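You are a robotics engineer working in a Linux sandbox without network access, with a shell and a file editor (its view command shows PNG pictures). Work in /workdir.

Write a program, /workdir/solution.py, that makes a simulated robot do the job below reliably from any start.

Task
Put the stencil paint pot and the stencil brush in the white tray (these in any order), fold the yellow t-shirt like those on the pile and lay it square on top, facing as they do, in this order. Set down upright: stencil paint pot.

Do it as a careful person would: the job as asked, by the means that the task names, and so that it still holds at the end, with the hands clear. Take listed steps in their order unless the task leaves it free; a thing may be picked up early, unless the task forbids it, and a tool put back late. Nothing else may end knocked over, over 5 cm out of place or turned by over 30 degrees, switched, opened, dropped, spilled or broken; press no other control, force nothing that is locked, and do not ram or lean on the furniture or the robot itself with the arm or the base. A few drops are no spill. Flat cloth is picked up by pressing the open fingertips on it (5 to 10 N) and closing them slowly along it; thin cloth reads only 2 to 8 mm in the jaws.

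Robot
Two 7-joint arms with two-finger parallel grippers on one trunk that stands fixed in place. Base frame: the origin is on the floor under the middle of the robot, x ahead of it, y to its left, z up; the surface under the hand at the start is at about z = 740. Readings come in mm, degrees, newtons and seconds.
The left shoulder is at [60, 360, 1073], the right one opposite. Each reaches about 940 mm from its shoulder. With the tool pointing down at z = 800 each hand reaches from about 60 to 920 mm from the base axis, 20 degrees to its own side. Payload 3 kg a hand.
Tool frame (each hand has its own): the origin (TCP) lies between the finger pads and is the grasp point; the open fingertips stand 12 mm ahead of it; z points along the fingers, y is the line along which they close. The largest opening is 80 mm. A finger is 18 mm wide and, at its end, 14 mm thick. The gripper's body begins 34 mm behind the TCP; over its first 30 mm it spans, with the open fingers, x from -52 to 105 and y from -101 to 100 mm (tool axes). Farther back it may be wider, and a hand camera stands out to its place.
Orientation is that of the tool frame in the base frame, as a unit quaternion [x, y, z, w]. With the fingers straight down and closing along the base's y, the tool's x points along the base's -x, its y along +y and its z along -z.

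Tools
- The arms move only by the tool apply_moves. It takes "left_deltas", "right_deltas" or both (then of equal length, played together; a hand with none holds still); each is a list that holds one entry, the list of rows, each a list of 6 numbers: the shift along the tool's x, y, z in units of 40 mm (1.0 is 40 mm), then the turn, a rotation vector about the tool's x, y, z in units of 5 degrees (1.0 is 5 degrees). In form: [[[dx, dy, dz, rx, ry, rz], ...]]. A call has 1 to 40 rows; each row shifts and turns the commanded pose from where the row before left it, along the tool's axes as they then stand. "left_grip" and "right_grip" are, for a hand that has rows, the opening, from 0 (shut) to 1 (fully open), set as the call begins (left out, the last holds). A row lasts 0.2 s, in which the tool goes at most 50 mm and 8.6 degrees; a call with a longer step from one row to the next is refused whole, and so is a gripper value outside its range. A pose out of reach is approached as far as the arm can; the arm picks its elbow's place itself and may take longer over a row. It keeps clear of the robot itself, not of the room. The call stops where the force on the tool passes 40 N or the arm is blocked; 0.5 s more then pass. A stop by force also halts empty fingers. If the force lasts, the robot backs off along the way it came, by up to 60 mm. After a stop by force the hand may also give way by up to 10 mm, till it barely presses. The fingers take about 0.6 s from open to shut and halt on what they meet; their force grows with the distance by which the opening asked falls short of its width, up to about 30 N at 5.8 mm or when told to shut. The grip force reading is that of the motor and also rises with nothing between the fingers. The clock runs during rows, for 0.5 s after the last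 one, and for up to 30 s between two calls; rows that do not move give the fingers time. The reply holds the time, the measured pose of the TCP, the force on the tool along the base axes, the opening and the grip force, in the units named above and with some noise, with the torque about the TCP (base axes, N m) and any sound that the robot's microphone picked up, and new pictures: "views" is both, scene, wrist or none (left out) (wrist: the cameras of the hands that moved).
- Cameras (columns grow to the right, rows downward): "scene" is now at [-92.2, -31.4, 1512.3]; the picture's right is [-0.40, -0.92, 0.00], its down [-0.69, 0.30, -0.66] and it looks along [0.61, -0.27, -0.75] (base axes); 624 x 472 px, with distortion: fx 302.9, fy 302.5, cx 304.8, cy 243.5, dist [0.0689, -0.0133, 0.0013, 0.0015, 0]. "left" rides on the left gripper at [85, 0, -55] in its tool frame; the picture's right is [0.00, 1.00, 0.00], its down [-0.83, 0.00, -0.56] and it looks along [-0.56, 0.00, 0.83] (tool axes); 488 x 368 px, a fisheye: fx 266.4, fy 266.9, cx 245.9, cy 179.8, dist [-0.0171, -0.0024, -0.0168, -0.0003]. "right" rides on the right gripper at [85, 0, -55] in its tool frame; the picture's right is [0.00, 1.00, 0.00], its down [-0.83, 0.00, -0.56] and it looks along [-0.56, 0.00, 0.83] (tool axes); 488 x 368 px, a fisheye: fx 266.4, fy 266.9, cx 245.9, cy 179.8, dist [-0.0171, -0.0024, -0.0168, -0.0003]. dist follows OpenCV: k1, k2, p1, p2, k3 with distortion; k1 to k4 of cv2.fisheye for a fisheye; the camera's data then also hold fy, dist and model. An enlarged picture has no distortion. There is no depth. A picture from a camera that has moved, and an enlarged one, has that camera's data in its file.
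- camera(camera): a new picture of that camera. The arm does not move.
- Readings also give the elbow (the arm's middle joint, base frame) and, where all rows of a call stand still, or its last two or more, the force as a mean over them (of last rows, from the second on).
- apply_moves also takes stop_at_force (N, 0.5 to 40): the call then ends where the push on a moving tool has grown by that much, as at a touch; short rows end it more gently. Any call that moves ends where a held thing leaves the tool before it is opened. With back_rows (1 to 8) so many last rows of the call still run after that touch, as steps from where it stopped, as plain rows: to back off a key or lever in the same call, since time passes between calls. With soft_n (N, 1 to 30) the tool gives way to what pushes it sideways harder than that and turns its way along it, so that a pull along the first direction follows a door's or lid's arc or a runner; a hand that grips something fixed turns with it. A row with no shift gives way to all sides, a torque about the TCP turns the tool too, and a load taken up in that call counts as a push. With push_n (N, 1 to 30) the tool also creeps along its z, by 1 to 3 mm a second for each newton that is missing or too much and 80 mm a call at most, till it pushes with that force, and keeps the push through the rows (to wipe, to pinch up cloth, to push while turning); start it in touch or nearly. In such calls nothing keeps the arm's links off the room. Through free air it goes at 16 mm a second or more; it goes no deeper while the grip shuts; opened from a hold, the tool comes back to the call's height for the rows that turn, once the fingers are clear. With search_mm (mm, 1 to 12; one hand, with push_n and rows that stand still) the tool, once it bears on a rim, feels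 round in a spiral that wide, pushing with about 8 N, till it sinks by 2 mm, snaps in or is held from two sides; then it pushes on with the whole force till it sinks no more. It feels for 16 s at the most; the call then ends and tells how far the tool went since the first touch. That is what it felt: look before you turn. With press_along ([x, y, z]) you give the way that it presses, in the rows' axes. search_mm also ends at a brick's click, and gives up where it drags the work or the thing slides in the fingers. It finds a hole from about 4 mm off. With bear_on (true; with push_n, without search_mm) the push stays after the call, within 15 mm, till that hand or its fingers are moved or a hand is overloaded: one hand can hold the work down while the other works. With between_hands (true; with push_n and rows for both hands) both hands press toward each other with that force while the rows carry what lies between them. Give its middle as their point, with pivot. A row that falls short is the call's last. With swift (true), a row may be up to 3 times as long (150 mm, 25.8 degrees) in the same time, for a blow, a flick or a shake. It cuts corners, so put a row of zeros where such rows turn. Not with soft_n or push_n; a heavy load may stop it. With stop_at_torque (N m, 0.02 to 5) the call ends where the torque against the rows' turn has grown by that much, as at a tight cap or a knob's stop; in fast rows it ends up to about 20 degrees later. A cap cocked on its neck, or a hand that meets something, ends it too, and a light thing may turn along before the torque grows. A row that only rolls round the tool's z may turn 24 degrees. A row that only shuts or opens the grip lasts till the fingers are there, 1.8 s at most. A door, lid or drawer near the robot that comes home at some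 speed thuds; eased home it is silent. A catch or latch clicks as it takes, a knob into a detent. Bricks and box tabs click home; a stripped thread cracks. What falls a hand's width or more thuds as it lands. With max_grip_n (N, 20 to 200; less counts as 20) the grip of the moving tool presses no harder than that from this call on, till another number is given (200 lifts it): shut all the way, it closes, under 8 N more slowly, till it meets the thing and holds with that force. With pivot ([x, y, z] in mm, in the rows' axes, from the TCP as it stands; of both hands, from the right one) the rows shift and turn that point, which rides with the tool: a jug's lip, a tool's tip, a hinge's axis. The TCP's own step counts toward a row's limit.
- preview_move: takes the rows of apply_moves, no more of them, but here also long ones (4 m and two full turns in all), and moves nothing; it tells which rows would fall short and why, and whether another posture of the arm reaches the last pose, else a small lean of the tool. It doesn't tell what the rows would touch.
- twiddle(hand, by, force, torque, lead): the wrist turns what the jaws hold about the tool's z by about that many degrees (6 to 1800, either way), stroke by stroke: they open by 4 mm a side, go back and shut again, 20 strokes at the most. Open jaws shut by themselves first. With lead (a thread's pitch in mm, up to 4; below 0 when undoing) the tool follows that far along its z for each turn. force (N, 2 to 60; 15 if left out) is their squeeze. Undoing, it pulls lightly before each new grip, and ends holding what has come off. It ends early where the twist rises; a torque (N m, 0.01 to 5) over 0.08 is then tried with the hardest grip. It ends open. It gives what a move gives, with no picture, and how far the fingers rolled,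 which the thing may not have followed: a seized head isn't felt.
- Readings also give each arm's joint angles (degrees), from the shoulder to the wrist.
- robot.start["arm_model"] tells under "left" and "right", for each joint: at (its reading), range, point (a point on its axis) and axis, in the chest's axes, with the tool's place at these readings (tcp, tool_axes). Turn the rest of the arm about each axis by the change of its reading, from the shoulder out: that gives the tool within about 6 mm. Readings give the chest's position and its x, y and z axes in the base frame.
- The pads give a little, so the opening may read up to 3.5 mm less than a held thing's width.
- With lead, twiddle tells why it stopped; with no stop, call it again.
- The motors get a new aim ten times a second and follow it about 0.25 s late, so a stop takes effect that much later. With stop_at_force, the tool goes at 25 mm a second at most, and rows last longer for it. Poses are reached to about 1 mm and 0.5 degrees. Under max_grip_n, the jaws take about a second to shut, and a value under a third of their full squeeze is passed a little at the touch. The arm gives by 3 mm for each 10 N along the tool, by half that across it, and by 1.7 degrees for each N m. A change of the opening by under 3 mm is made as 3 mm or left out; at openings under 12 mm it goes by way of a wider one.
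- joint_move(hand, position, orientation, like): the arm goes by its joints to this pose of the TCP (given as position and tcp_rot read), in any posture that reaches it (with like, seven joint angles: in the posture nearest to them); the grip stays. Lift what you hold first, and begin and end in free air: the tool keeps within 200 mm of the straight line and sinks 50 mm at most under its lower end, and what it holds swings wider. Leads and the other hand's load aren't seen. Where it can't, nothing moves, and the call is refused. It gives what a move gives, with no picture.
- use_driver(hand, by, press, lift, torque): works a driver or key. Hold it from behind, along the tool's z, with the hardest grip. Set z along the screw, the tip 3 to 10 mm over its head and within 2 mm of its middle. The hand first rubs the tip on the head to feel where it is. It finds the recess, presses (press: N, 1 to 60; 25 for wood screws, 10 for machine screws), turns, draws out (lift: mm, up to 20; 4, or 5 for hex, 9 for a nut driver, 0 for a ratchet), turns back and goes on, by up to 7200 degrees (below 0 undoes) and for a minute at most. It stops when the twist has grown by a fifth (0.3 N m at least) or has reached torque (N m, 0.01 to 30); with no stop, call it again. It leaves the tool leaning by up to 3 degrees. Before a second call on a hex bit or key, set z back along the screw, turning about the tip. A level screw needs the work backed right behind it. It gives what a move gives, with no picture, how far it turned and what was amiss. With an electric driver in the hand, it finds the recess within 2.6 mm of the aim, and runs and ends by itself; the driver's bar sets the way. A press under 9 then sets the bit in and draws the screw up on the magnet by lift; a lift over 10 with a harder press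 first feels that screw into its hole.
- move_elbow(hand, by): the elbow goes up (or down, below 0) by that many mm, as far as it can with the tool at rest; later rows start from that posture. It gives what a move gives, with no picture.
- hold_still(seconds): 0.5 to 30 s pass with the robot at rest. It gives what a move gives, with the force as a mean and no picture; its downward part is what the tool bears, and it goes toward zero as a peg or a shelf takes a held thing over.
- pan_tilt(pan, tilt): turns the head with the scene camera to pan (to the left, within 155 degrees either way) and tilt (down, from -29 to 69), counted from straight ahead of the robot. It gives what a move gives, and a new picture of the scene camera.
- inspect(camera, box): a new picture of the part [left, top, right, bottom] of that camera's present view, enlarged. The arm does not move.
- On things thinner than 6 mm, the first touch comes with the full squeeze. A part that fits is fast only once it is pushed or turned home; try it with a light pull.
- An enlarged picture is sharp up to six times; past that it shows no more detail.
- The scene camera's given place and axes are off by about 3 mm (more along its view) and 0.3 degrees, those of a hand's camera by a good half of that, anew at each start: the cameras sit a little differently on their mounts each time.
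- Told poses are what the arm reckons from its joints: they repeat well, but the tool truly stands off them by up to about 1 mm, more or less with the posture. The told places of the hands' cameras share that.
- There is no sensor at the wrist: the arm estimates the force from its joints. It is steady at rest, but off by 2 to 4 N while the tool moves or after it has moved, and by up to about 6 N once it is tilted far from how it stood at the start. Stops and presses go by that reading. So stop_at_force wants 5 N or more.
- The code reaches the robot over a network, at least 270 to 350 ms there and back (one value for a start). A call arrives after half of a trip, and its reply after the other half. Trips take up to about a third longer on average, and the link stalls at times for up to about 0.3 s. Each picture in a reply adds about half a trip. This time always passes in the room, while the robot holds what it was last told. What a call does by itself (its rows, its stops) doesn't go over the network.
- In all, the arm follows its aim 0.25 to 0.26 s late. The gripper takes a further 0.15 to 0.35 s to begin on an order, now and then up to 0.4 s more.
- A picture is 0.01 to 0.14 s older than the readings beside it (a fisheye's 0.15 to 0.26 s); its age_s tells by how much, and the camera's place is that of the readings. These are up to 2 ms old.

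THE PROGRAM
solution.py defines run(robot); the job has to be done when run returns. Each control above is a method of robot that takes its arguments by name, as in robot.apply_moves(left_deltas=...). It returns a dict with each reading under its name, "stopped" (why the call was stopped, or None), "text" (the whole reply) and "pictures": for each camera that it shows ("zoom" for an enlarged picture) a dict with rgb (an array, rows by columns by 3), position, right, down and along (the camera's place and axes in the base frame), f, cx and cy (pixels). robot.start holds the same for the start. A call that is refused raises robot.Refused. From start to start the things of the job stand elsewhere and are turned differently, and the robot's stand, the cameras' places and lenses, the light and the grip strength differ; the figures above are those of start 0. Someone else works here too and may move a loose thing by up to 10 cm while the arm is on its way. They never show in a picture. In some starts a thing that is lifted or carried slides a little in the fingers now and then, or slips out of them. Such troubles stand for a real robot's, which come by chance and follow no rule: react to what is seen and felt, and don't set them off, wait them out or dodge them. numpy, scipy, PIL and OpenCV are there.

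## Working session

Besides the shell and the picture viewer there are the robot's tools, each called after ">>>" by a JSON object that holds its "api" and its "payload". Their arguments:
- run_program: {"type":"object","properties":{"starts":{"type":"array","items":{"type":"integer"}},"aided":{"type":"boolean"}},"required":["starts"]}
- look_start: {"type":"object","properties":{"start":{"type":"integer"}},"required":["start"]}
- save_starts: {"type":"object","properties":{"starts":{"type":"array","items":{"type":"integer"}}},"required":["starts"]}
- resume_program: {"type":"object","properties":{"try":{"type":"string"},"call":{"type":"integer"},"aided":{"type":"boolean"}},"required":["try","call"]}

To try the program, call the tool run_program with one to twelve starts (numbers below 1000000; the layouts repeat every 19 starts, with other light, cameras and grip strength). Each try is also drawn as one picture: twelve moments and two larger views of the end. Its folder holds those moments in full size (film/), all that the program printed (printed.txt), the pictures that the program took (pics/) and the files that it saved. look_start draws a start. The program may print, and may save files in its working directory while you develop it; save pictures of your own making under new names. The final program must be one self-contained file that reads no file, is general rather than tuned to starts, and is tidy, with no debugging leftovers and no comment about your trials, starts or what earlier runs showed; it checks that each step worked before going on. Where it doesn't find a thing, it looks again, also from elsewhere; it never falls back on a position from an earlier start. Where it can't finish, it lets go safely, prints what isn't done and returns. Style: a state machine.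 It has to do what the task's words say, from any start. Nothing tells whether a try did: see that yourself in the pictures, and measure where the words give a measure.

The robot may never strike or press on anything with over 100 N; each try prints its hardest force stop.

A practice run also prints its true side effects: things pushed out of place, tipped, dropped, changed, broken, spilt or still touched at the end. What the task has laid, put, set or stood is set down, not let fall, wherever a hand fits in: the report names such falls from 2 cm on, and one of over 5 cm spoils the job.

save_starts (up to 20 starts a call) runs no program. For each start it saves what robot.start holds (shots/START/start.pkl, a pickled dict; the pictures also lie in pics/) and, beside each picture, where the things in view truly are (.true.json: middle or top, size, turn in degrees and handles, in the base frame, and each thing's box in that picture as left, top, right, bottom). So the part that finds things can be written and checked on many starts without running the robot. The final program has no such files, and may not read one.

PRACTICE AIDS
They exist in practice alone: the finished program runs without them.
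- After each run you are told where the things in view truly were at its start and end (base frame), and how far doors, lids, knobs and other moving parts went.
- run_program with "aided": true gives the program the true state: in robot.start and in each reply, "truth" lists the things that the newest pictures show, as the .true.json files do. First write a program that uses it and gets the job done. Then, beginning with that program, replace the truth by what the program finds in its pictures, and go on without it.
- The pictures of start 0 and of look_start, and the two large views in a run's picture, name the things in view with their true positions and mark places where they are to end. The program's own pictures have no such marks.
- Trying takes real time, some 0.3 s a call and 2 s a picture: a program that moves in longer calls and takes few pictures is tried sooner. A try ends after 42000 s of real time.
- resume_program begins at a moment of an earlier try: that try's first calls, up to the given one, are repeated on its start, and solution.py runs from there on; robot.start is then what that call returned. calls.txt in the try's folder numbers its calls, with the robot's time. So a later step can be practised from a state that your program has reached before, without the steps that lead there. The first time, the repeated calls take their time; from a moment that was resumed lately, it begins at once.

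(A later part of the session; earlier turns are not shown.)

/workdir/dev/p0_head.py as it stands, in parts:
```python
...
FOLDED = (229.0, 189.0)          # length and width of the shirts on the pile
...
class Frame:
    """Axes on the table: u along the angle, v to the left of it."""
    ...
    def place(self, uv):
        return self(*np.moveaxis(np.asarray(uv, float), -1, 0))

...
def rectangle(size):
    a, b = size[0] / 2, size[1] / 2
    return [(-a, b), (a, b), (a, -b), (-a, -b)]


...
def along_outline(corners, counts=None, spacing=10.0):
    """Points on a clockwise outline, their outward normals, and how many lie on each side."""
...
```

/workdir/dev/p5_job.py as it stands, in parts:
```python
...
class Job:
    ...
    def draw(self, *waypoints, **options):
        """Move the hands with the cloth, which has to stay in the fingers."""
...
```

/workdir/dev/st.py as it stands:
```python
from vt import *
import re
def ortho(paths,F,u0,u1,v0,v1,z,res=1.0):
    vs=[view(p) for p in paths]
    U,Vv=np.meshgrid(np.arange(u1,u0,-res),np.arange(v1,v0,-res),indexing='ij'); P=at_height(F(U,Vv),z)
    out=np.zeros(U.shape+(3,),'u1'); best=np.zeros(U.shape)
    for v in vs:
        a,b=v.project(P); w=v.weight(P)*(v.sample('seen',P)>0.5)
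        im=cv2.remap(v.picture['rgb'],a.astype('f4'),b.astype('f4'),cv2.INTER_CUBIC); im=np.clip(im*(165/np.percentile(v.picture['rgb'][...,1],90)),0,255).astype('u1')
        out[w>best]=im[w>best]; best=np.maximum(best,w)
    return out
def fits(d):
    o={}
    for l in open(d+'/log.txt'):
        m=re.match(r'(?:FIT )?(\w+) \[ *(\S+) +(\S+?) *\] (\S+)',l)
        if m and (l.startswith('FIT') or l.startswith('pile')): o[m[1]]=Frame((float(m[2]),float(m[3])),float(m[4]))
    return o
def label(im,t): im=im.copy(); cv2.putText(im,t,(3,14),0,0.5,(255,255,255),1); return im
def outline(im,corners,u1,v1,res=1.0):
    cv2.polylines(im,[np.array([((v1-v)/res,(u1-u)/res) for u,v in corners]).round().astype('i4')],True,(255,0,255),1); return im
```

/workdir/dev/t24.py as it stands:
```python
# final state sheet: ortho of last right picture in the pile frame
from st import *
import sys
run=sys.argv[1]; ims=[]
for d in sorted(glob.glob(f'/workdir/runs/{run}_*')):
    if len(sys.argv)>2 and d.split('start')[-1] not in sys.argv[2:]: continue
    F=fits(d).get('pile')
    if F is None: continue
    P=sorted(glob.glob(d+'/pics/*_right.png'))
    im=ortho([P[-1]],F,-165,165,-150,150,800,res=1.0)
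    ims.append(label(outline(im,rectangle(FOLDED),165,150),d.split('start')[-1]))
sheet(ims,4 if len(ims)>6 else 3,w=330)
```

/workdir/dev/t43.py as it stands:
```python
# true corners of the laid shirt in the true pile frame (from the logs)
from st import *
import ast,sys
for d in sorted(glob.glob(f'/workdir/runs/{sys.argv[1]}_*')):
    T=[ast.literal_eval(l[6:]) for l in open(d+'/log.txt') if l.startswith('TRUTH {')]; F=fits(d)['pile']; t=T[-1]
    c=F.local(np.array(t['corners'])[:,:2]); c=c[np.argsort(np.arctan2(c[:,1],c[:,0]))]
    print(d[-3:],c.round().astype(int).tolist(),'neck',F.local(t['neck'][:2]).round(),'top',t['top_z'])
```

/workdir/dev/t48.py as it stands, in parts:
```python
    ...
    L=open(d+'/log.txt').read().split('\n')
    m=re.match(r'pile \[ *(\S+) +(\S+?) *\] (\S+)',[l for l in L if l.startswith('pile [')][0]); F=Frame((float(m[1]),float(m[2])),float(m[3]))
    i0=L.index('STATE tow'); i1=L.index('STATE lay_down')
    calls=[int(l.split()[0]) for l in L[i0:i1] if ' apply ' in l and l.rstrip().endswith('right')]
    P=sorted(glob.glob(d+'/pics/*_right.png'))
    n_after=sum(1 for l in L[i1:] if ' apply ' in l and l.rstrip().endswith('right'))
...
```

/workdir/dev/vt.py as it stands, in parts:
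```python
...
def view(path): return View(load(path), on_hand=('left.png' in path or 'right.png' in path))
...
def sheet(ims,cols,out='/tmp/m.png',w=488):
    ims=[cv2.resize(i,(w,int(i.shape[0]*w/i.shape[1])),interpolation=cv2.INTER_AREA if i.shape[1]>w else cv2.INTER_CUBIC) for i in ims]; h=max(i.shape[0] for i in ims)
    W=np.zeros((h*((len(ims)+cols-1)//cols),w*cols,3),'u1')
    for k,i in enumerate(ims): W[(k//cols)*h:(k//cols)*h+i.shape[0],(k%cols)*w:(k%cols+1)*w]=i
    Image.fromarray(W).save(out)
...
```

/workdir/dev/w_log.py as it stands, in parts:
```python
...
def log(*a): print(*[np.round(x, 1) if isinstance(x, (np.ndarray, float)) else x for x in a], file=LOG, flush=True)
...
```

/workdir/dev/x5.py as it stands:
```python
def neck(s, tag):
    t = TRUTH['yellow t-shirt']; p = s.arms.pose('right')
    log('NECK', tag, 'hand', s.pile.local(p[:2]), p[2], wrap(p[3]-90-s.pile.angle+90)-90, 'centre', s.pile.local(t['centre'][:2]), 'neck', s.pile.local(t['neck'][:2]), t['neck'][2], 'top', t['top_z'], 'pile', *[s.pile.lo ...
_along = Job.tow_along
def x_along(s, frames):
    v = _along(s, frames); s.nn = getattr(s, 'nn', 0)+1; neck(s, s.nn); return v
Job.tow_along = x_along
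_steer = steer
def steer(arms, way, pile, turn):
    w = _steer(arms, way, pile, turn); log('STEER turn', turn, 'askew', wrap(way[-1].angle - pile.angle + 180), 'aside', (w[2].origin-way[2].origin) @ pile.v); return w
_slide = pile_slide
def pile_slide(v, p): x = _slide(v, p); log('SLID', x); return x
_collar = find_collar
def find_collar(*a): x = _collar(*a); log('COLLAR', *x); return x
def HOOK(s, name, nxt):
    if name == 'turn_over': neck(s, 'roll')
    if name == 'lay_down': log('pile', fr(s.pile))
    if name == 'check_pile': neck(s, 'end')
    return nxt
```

```bash
cd /workdir/dev; rm -f /tmp/m.png; python3 t24.py 030; python3 t43.py 030; cd ..; for d in runs/030_*; do echo ${d#runs/} $(grep -a '^SLID' $d/log.txt | cut -d' ' -f2 | tr '\n' ' ') '|' $(grep -a '^STEER' $d/log.txt | cut -c6-) '|' $(grep -a '^COLLAR' $d/log.txt | tail -1) '|' $(grep -a '^NECK end' $d/log.txt | sed 's/.*centre/centre/'); done
```

```text
200 [[-102, -93], [102, -85], [97, 89], [-105, 79]] neck [108.  -0.] top 809.0
201 [[-104, -88], [98, -87], [97, 90], [-108, 91]] neck [111.   4.] top 810.0
202 [[-118, -85], [81, -94], [60, 102], [-113, 89]] neck [ 83. -10.] top 813.0
203 [[-120, -84], [92, -105], [106, 72], [-88, 89]] neck [106. -18.] top 813.0
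204 [[-105, -89], [106, -86], [105, 91], [-102, 84]] neck [113.   2.] top 818.0
205 [[-107, -83], [100, -95], [103, 80], [-98, 86]] neck [108.  -7.] top 816.0
206 [[-107, -88], [115, -81], [103, 92], [-100, 88]] neck [110.   6.] top 812.0
207 [[-104, -90], [113, -73], [98, 84], [-105, 88]] neck [112.  -5.] top 814.0
208 [[-103, -83], [104, -49], [81, 101], [-117, 85]] neck [96. 22.] top 816.0
209 [[-113, -83], [99, -79], [102, 86], [-95, 84]] neck [107.  -1.] top 815.0
212 [[-98, -89], [104, -51], [73, 116], [-127, 86]] neck [101.  34.] top 812.0
215 [[-110, -90], [90, -95], [93, 83], [-107, 91]] neck [101.  -5.] top 814.0
030_start200 -2.5 -2.0 -2.0 -2.0 -2.0 -2.0 | turn -10.0 askew 1.5 aside 10.7 | COLLAR [105. 6.5] 0.5 | centre [-7.4 -4. ] neck [ 1.077e+02 -1.000e-01] 783.0 top 809.0 pile [-1.8 -2.7] [ 5.1 -1.2]
030_start201 -6.0 0.0 2.0 2.0 3.0 4.0 | turn -7.0 askew 1.5 aside 6.0 | COLLAR [114. 18.5] 0.5 | centre [-8.9 -1.3] neck [110.6 3.6] 777.0 top 810.0 pile [-8.4 0.6] [10.7 10. ]
030_start202 8.0 0.0 3.0 3.0 3.0 3.0 3.0 | turn -22.0 askew 1.6 aside 28.3 | COLLAR [ 93. -13.] 0.5 | centre [-24.9 -2.3] neck [83.3 -9.5] 783.0 top 813.0 pile [-5.1 -0.9] [16.7 8.4]
030_start203 -4.0 -4.0 -4.0 -4.0 -3.0 -2.0 | turn -14.5 askew 1.9 aside 16.3 | COLLAR [106.5 -7. ] 0.5 | centre [-11.9 -10.4] neck [106.5 -17.4] 783.0 top 813.0 pile [-1.8 -5.9] [4.3 2.4]
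030_start204 6.0 10.0 3.0 3.0 4.0 5.0 5.0 | turn -11.5 askew 1.5 aside 12.9 | COLLAR [109.5 5. ] 0.4 | centre [-5.6 -1.8] neck [112.7 2.5] 777.0 top 818.0 pile [-6.5 -1.4] [14.2 1.1]
030_start205 -2.0 -2.0 -2.0 -1.0 -1.0 0.0 | turn -17.5 askew 1.6 aside 21.7 | COLLAR [106.5 -8.5] 0.6 | centre [-9.2 -4.5] neck [108.2 -7.4] 783.0 top 816.0 pile [-1.7 -0.5] [11.4 8. ]
030_start206 7.0 7.0 7.0 7.0 7.0 7.0 | turn -5.5 askew 1.6 aside 3.5 | COLLAR [117. 0.5] 0.5 | centre [-6.1 -2.5] neck [109.7 6.1] 774.0 top 812.0 pile [-10.5 -1.6] [7.4 1.2]
030_start207 0.0 0.0 0.0 0.0 0.0 0.0 | turn -14.5 askew 1.6 aside 17.2 | COLLAR [109.5 -4. ] 0.6 | centre [-10.3 -0.6] neck [112.4 -4.8] 781.0 top 814.0 pile [-3. -0.9] [9.6 5.5]
030_start208 -5.0 -5.0 -4.0 -3.0 -3.0 0.0 | turn -4.0 askew 1.6 aside 1.4 | COLLAR [91.5 26. ] 0.6 | centre [-17.2 2.9] neck [96.4 22.5] 783.0 top 816.0 pile [-0.1 -1.7] [10.8 0.6]
030_start209 1.0 1.0 1.0 2.0 2.0 2.0 | turn -11.5 askew 1.9 aside 11.7 | COLLAR [103.5 5. ] 0.7 | centre [-8.7 -2.2] neck [106.7 -1.5] 783.0 top 815.0 pile [-2.7 -0.9] [4.1 6.2]
030_start212 0.0 2.0 2.0 2.0 2.0 8.0 7.0 | turn None askew 10.8 aside -26.9 | COLLAR [96. 44.] 0.5 |
030_start215 0.0 1.0 1.0 0.0 1.0 0.0 | turn None askew 7.6 aside -17.4 | COLLAR [97.5 -2.5] 0.7 | centre [-15.1 -3.6] neck [101.3 -5.3] 783.0 top 814.0 pile [-2.9 -2.8] [ 7.1 -1.5]
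```

View /tmp/m.png

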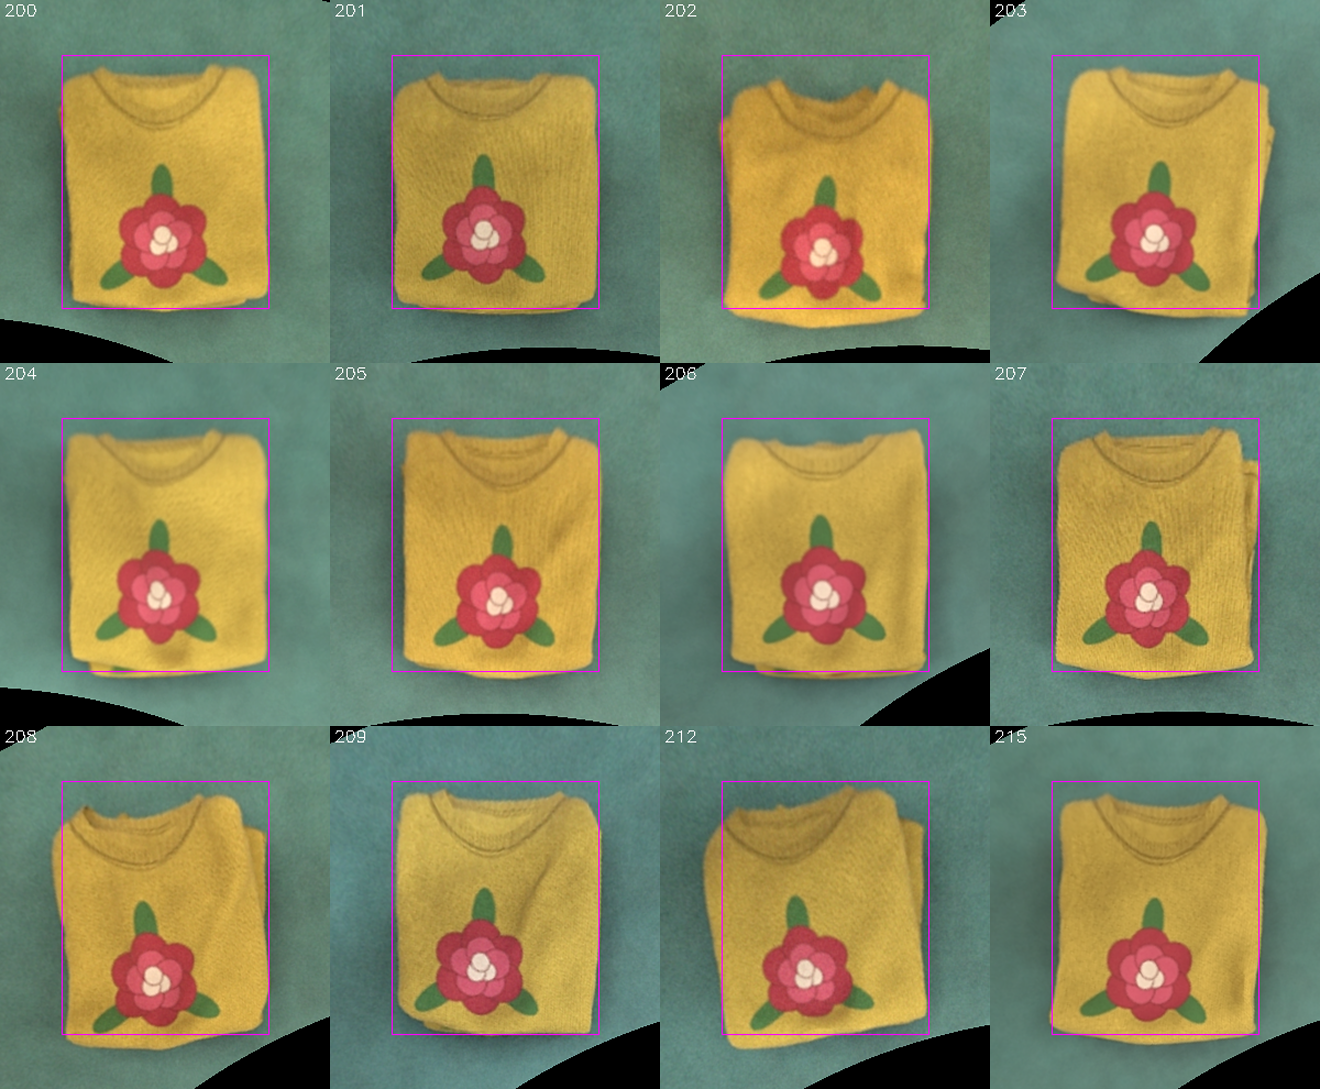

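```bash
cd /workdir/dev; cat > t49.py <<'E'
import glob,re,numpy as np
def nums(s): return [float(x) for x in re.findall(r'-?\d+\.?\d*(?:e[-+]\d+)?',s)]
D=[]
for r in ('027','028','029','030'):
  for d in sorted(glob.glob(f'/workdir/runs/{r}_*')):
    L=open(d+'/log.txt').read().split('\n')
    N=[(l.split()[1],nums(l.split('hand')[1])) for l in L if l.startswith('NECK')]
    S=[l.split() for l in L if l.startswith('STEER')]
    if not S: continue
    turn=None if S[0][2]=='None' else float(S[0][2]); aside=float(S[0][6])
    N=[n for t,n in N if t.isdigit() or t in('end','pre_pat','pre_wipe')]
    k=int(d.split('start')[-1])
    h=N[0]; tt=np.degrees(np.arctan2(h[7]-h[1],h[6]-h[0]))-(h[3]+180)
    nd=sum(1 for l in L if re.match(r'NECK \d',l))
    fin=N[min(nd,len(N)-1)]
    D.append((k,turn,tt,aside,h,N,fin))
    if __name__=='__main__': print(k,k%19,turn,'true %.0f'%tt,'aside %.0f'%aside,'|',' '.join('(%.0f,%.0f>%.0f,%.0f)'%(n[0],n[1],n[6],n[7]) for n in [N[0],N[1],N[nd//2+1],N[nd-1]]),'| end %.0f,%.0f'%(fin[6],fin[7]))
E
python3 t49.py; grep -a '^NECK\|^SLID' ../runs/030_start202/log.txt | cut -c1-150
```

```text
159 7 -8.5 true -8 aside 8 | (98,-32>254,67) (25,-6>219,8) (-56,1>134,-1) (-96,0>114,-3) | end 113,-3
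168 16 -11.5 true -11 aside 12 | (101,-34>252,54) (25,-2>207,10) (-56,2>128,5) (-96,-0>105,2) | end 105,3
169 17 -13.0 true -13 aside 15 | (98,-33>248,44) (26,0>198,10) (-57,2>127,3) (-95,-0>105,-2) | end 105,-2
170 18 -10.0 true -11 aside 10 | (101,-33>255,57) (26,-4>213,4) (-55,1>131,-3) (-97,0>106,-8) | end 106,-8
171 0 -13.0 true -11 aside 14 | (106,-32>243,76) (28,-10>200,18) (-56,2>124,11) (-96,-0>103,8) | end 103,8
172 1 -11.5 true -9 aside 12 | (100,-34>245,56) (25,-1>204,18) (-56,1>134,9) (-96,-0>100,6) | end 100,5
173 2 -4.0 true -3 aside 1 | (101,-34>229,66) (25,-13>192,20) (-57,-0>128,14) (-96,0>100,16) | end 100,16
174 3 None true -26 aside -29 | (67,2>180,134) (38,-63>154,68) (-56,-9>127,14) (-96,-1>103,6) | end 103,6
175 4 -14.5 true -14 aside 17 | (99,-32>262,47) (25,2>212,2) (-57,2>138,16) (-96,0>107,16) | end 105,18
176 5 -2.5 true -3 aside -1 | (99,-33>240,77) (25,-15>210,23) (-56,0>138,3) (-96,0>110,5) | end 110,5
177 6 None true -34 aside -19 | (95,-10>212,118) (39,-52>193,37) (-56,-9>136,-13) (-96,0>106,-20) | end 106,-20
187 16 -8.5 true -10 aside 8 | (98,-34>251,56) (26,-6>203,8) (-56,0>139,7) (-96,1>108,3) | end 109,3
188 17 -14.5 true -17 aside 17 | (95,-33>267,43) (20,3>205,3) (-61,2>130,6) (-101,-0>115,4) | end 115,4
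189 18 -14.5 true -14 aside 17 | (95,-32>258,51) (20,3>206,7) (-74,0>109,-3) (-86,-1>108,-6) | end 106,-6
190 0 None true -19 aside -1 | (100,-32>236,50) (24,-25>188,14) (-61,-1>123,-2) (-101,-0>94,-3) | end 94,-3
191 1 -5.5 true -6 aside 4 | (95,-34>244,70) (21,-11>209,24) (-60,1>128,10) (-101,-0>109,11) | end 109,11
192 2 -7.0 true -7 aside 6 | (93,-33>251,72) (20,-9>208,19) (-61,1>134,3) (-101,0>114,-1) | end 114,-1
193 3 None true -22 aside -26 | (72,-0>174,137) (34,-59>135,65) (-61,-10>121,25) (-100,0>89,14) | end 90,14
194 4 -17.5 true -18 aside 22 | (94,-33>270,38) (21,8>220,8) (-74,0>125,6) (-94,0>118,3) | end 117,4
195 5 -10.0 true -10 aside 10 | (93,-33>255,62) (20,-4>213,7) (-61,0>135,1) (-100,1>112,-4) | end 111,-4
196 6 None true -20 aside -19 | (92,-11>186,161) (34,-52>177,84) (-61,-9>127,24) (-101,0>117,20) | end 116,20
197 7 -2.5 true -1 aside -1 | (94,-33>252,94) (21,-16>215,28) (-61,-0>134,9) (-101,0>119,10) | end 118,10
198 8 -11.5 true -14 aside 13 | (93,-33>259,52) (20,-2>213,13) (-62,2>136,4) (-101,0>115,2) | end 115,2
199 9 -8.5 true -8 aside 8 | (95,-34>250,64) (21,-6>209,25) (-74,-0>119,18) (-94,-0>111,19) | end 109,19
200 10 -10.0 true -11 aside 11 | (94,-33>251,54) (20,-4>208,7) (-61,1>134,2) (-101,-1>108,-0) | end 108,-0
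201 11 -7.0 true -7 aside 6 | (96,-34>252,70) (21,-8>212,20) (-60,0>122,6) (-101,0>111,4) | end 111,4
202 12 -22.0 true -25 aside 28 | (93,-33>251,12) (21,15>184,-5) (-30,9>125,-3) (-92,0>87,-7) | end 83,-10
203 13 -14.5 true -15 aside 16 | (95,-34>261,51) (20,2>211,-2) (-61,2>127,-9) (-101,0>108,-18) | end 106,-17
204 14 -11.5 true -12 aside 13 | (94,-33>260,58) (22,-1>217,8) (-31,4>144,5) (-91,0>114,-1) | end 113,2
205 15 -17.5 true -17 aside 22 | (94,-33>264,40) (20,7>206,5) (-61,3>133,-2) (-100,0>109,-7) | end 108,-7
206 16 -5.5 true -6 aside 4 | (93,-32>254,79) (20,-12>217,22) (-61,1>138,2) (-102,0>110,6) | end 110,6
207 17 -14.5 true -15 aside 17 | (94,-33>264,49) (21,3>213,9) (-61,2>133,0) (-101,1>112,-5) | end 112,-5
208 18 -4.0 true -4 aside 1 | (95,-34>235,70) (20,-13>191,27) (-61,-0>130,23) (-101,0>95,22) | end 96,22
209 0 -11.5 true -13 aside 12 | (102,-32>247,78) (24,-12>205,22) (-61,1>133,1) (-101,-0>107,-2) | end 107,-2
212 3 None true -18 aside -27 | (68,1>166,154) (34,-60>140,85) (-61,-10>122,40) (-91,-0>102,35) | end 102,35
215 6 None true -27 aside -17 | (95,-12>201,132) (34,-51>184,48) (-60,-8>130,-3) (-100,1>102,-6) | end 101,-5
NECK roll hand [204.3 320.8] 819.9 -46.7 centre [179.  349.2] neck [105.6 429.4] 742.0 top 830.0 pile [-0.9 -1.7] [11.6  7.7]
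NECK 1 hand [ 93.3 -33.1] 847.1 -139.2 centre [149.1 -14.7] neck [250.9  11.5] 742.0 top 855.0 pile [-0.9 -1.7] [11.6  7.7]
NECK 2 hand [20.7 15. ] 847.6 -166.2 centre [92.8  7.9] neck [184.4  -4.6] 742.0 top 872.0 pile [-9.9 -0.6] [10.6  7.9]
NECK 3 hand [-0.9 19.3] 842.8 -172.8 centre [74.3 12.3] neck [159.3   2.4] 742.0 top 868.0 pile [-10.9  -0.3] [10.6  7.9]
SLID 8.0
NECK 4 hand [ 9.  19.5] 882.5 -172.9 centre [73.6 14.4] neck [146.7   6.3] 745.0 top 896.0 pile [-2.9 -0.3] [18.6  7.9]
SLID 0.0
NECK 5 hand [-11.3  17.2] 878.6 -176.5 centre [56.6 12.2] neck [129.5   3.2] 753.0 top 893.0 pile [-4.1 -1.1] [16.7  8.4]
SLID 3.0
NECK 6 hand [-30.1   9.2] 873.6 -178.2 centre [37.   7.6] neck [125.  -3.] 767.0 top 886.0 pile [-4.1 -1.1] [16.7  8.4]
SLID 3.0
NECK 7 hand [-51.4   3.8] 869.4 -178.9 centre [15.5  3.5] neck [114.5  -3.6] 777.0 top 883.0 pile [-4.1 -1.1] [16.7  8.4]
SLID 3.0
NECK 8 hand [-70.3   0.1] 862.0 -179.3 centre [ 0.3 -0.1] neck [104.1  -4.2] 783.0 top 879.0 pile [-4.1 -1.1] [16.7  8.4]
SLID 3.0
NECK 9 hand [-92.    0.3] 852.2 -180.2 centre [-18.4  -0.8] neck [86.9 -7.3] 783.0 top 872.0 pile [-5.1 -0.9] [16.7  8.4]
SLID 3.0
NECK end hand [-42.4  -4.2] 1050.9 -84.0 centre [-24.9  -2.3] neck [83.3 -9.5] 783.0 top 813.0 pile [-5.1 -0.9] [16.7  8.4]
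```

```bash
cd /workdir/dev; cat > t50.py <<'E'
from st import *
import re
from t49 import nums
def look1(d):
    L=open(d+'/log.txt').read().split('\n')
    m=re.match(r'pile \[ *(\S+) +(\S+?) *\] (\S+)',[l for l in L if l.startswith('pile [')][0]); F=Frame((float(m[1]),float(m[2])),float(m[3]))
    i0=L.index('STATE tow'); P=sorted(glob.glob(d+'/pics/*_right.png'))
    n=sum(1 for l in L[i0:] if ' apply ' in l and l.rstrip().endswith('right'))
    N=[nums(l.split('hand')[1]) for l in L if re.match(r'NECK \d',l)]
    return F,P[len(P)-n:],N
if __name__=='__main__':
  ims=[]
  for k in sys.argv[1:]:
    d=sorted(glob.glob(f'/workdir/runs/0[23][890]_start{k}'))[-1]; F,P,N=look1(d)
    for i in (0,1):
        v=view(P[i]); im=draw(v,F(N[i][6],N[i][7])[None],N[i][8],c=(0,0,255)); im=draw(v,along_outline(F.place(rectangle(FOLDED)))[0],782,im)
        ims.append(label(im,f'{k} look {i+1}'))
  sheet(ims,4,w=380)
E
rm -f /tmp/m.png; python3 t50.py 174 193 212 177 196 215 208 190
```

```text
(no output)
```

View /tmp/m.png

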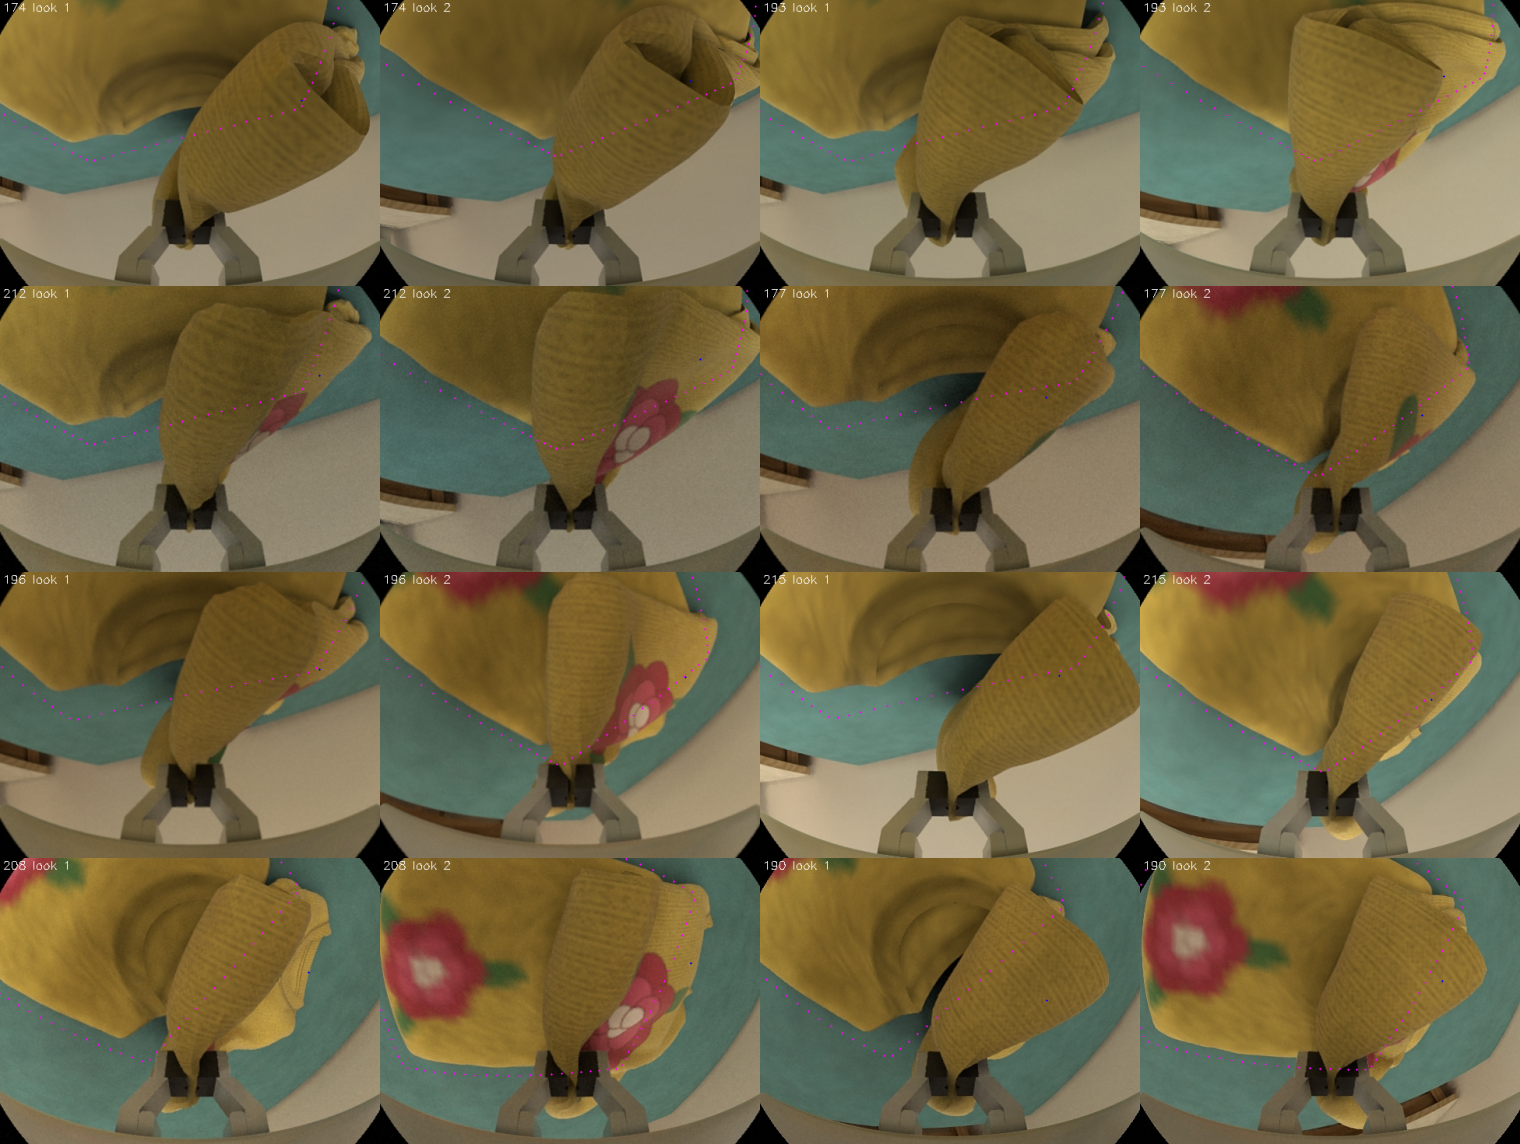

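```bash
cd /workdir/dev; for k in 157 160 163 165 166 161; do echo == $k; grep -a '^NECK' ../runs/027_start$k/log.txt | sed 's/centre.*neck/neck/; s/top.*//' | tr -s ' ' | cut -c6- | tr '\n' '|'; echo; done; cat > t51.py <<'E'
from t49 import *
near=[x for x in D if x[1] is not None]
y=np.array([x[6][7] for x in near])
def reg(name,cols):
    A=np.c_[np.ones(len(y)),*cols]; c=np.linalg.lstsq(A,y,rcond=None)[0]; r=y-A@c; s=np.sqrt((r**2).sum()/(len(y)-A.shape[1]))
    print(name,c.round(2),'+-',(s*np.sqrt(np.diag(np.linalg.inv(A.T@A)))).round(2),'res %.1f'%s)
t=np.array([x[1] for x in near]); tt=np.array([x[2] for x in near]); a=np.array([x[3] for x in near])
dist=np.array([np.hypot(x[4][6]-x[4][0],x[4][7]-x[4][1]) for x in near]); cen=np.array([np.degrees(np.arctan2(x[4][5]-x[4][1],x[4][4]-x[4][0])) for x in near])
reg('const',[np.zeros(len(y))+np.random.randn(len(y))*1e-3]); reg('turn',[t]); reg('true turn',[tt]); reg('true+aside',[tt,a]); reg('turn+dist',[t,dist]); reg('turn+cen',[t,cen])
reg('look2 v',[np.array([x[5][1][7] for x in near])])
E
python3 t51.py
```

```text
== 157
roll hand [ 65.2 465.2] 820.6 7.6 neck [-105.9 449.1] 750.0 |33 hand [227.9 366.2] 807.7 -25.0 neck [ 83.3 471.9] 742.0 |13 hand [216.1 -36. ] 846.9 -103.7 neck [287.8 114.1] 742.0 |9 hand [105.9 -54.2] 846.6 -138.5 neck [259.8 24.9] 742.0 |6 hand [ 26.7 -20.9] 846.8 -166.3 neck [211.1 -26.7] 742.0 |3 hand [-36.5 -1.1] 834.0 -177.9 neck [142.8 -27.2] 753.0 |0 hand [-96.6 0.4] 812.5 -179.8 neck [104.9 -16.4] 783.0 |end hand [-32.6 -27.5] 1049.3 -50.6 neck [104.9 -16.4] 783.0 |
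== 160
roll hand [144. 422.9] 821.0 -28.8 neck [ -4.4 533.9] 742.0 |27 hand [241.9 270.3] 793.7 -56.4 neck [184.5 452.9] 742.0 |13 hand [196.3 -7.5] 846.6 -105.7 neck [288.6 125.2] 742.0 |9 hand [100.2 -36.1] 846.8 -139.3 neck [260.6 21.6] 742.0 |6 hand [ 24.9 -15.4] 846.9 -166.1 neck [206.3 -24.6] 742.0 |3 hand [-35.1 0.7] 833.9 -178.5 neck [135.5 -30.3] 758.0 |0 hand [-96.3 -0.3] 812.1 -179.7 neck [101.5 -32. ] 783.0 |
== 163
roll hand [275.5 302.7] 818.1 -57.5 neck [187. 458.6] 742.0 |21 hand [285. 116.6] 819.5 -81.1 neck [293.7 290.9] 742.0 |13 hand [215.1 -34.9] 846.8 -106.6 neck [302.3 94.6] 742.0 |9 hand [106.6 -54.7] 846.4 -140.2 neck [256.4 8.3] 742.0 |6 hand [ 25.9 -21. ] 846.7 -166.5 neck [200.4 -33.1] 742.0 |3 hand [-35.9 0.3] 833.3 -178.5 neck [133.7 -31.5] 759.0 |0 hand [-95.6 0.1] 812.1 -179.6 neck [ 99.1 -25.7] 783.0 |
== 165
roll hand [ 6.2 519.8] 820.6 1.6 neck [-163.5 541.7] 747.0 |34 hand [165.8 418.4] 810.6 -26.2 neck [ 53.6 566.6] 742.0 |13 hand [207.5 -1.8] 848.5 -91.9 neck [298.7 139.7] 742.0 |9 hand [125.2 -55.2] 846.4 -119.0 neck [270.8 41.4] 742.0 |6 hand [ 37.7 -47. ] 846.7 -147.9 neck [218.4 -29.6] 742.0 |3 hand [-35.7 -9. ] 834.4 -173.2 neck [141.1 -50.3] 759.0 |0 hand [-96. -0.] 811.8 -180.2 neck [101.2 -51.9] 784.0 |
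== 166
roll hand [265.5 323.6] 820.9 -86.9 neck [282.8 505.8] 747.0 |21 hand [245.8 145.4] 807.4 -96.1 neck [299.5 326.3] 742.0 |13 hand [194.3 -6. ] 846.9 -108.0 neck [271.2 137. ] 742.0 |9 hand [ 99.7 -35.9] 847.5 -140.0 neck [262.6 22.3] 742.0 |6 hand [ 26.3 -15.6] 846.4 -166.6 neck [212.2 -31.2] 742.0 |3 hand [-36. 0.] 834.3 -178.1 neck [136.2 -28.8] 756.0 |0 hand [-96.1 -0.2] 811.9 -180.3 neck [103.6 -40.7] 783.0 |
== 161
roll hand [293. 291.2] 818.3 -81.6 neck [279.5 449.9] 745.0 |21 hand [275.7 115. ] 816.1 -93.0 neck [306.9 275.9] 742.0 |13 hand [215.6 -34.8] 847.2 -107.6 neck [307.8 70.4] 742.0 |9 hand [105.7 -55.3] 847.3 -140.2 neck [253.9 -22.4] 742.0 |6 hand [ 25.8 -20.4] 846.5 -166.9 neck [185.1 -43.1] 742.0 |3 hand [-35.2 0.2] 833.8 -178.6 neck [133.3 -35.5] 771.0 |0 hand [-96.3 0.3] 812.7 -180.0 neck [ 85.2 -27.9] 784.0 |
const [3.20000e+00 3.67126e+03] +- [1.60000e+00 1.71795e+03] res 8.5
turn [13.49  1.02] +- [3.6  0.31] res 7.8
true turn [13.18  0.97] +- [3.34 0.28] res 7.7
true+aside [14.84  1.65  0.51] +- [4.56 1.29 0.95] res 7.8
turn+dist [47.5   1.07 -0.18] +- [31.36  0.32  0.17] res 7.8
turn+cen [27.06  1.32 -0.33] +- [19.82  0.54  0.48] res 7.9
look2 v [-5.62  0.66] +- [2.25 0.15] res 6.9
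```

```bash
cd /workdir/dev; cat >> t51.py <<'E'
v1=np.array([x[4][7] for x in near]); hd=np.array([x[4][3]+180 for x in near])
reg('v1+hd',[v1,hd])
# open-loop value with sensitivity .9, all runs incl. far ones
y=np.array([x[6][7]-0.9*x[3] for x in D]); v1=np.array([x[4][7] for x in D]); hd=np.array([x[4][3]+180 for x in D]); u1=np.array([x[4][6]-x[4][0] for x in D]); tt=np.array([x[2] for x in D]); hv=np.array([x[4][1] for x in D])
reg('all v1+hd',[v1,hd]); reg('all v1+u1+hd',[v1,u1,hd]); reg('all turn+hd',[tt,hd]); reg('all turn+hd+hv',[tt,hd,hv]); reg('all v1+u1',[v1,u1]);reg('all v1+u1+hd+hv',[v1,u1,hd,hv])
print([(x[0],round(x[4][3]+180)) for x in D if x[0]%19 in (0,3,6,4)])
E
python3 t51.py | tail -8
```

```text
v1+hd [16.38  0.27 -0.71] +- [27.19  0.1   0.69] res 8.3
all v1+hd [-22.36   0.72  -0.64] +- [6.97 0.11 0.26] res 10.4
all v1+u1+hd [99.56  0.56 -0.6  -1.12] +- [34.27  0.1   0.16  0.26] res 8.9
all turn+hd [-54.15   2.32   1.76] +- [6.13 0.33 0.17] res 10.0
all turn+hd+hv [41.86  2.21  0.62  1.52] +- [23.39  0.27  0.3   0.36] res 8.2
all v1+u1 [ 7.86  0.35 -0.23] +- [33.    0.11  0.17] res 11.0
all v1+u1+hd+hv [175.74   0.48  -0.63  -1.81   1.14] +- [38.72  0.09  0.15  0.32  0.36] res 7.9
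[(171, 50), (174, 75), (175, 40), (177, 82), (190, 50), (193, 75), (194, 40), (196, 82), (209, 50), (212, 75), (215, 81)]
```

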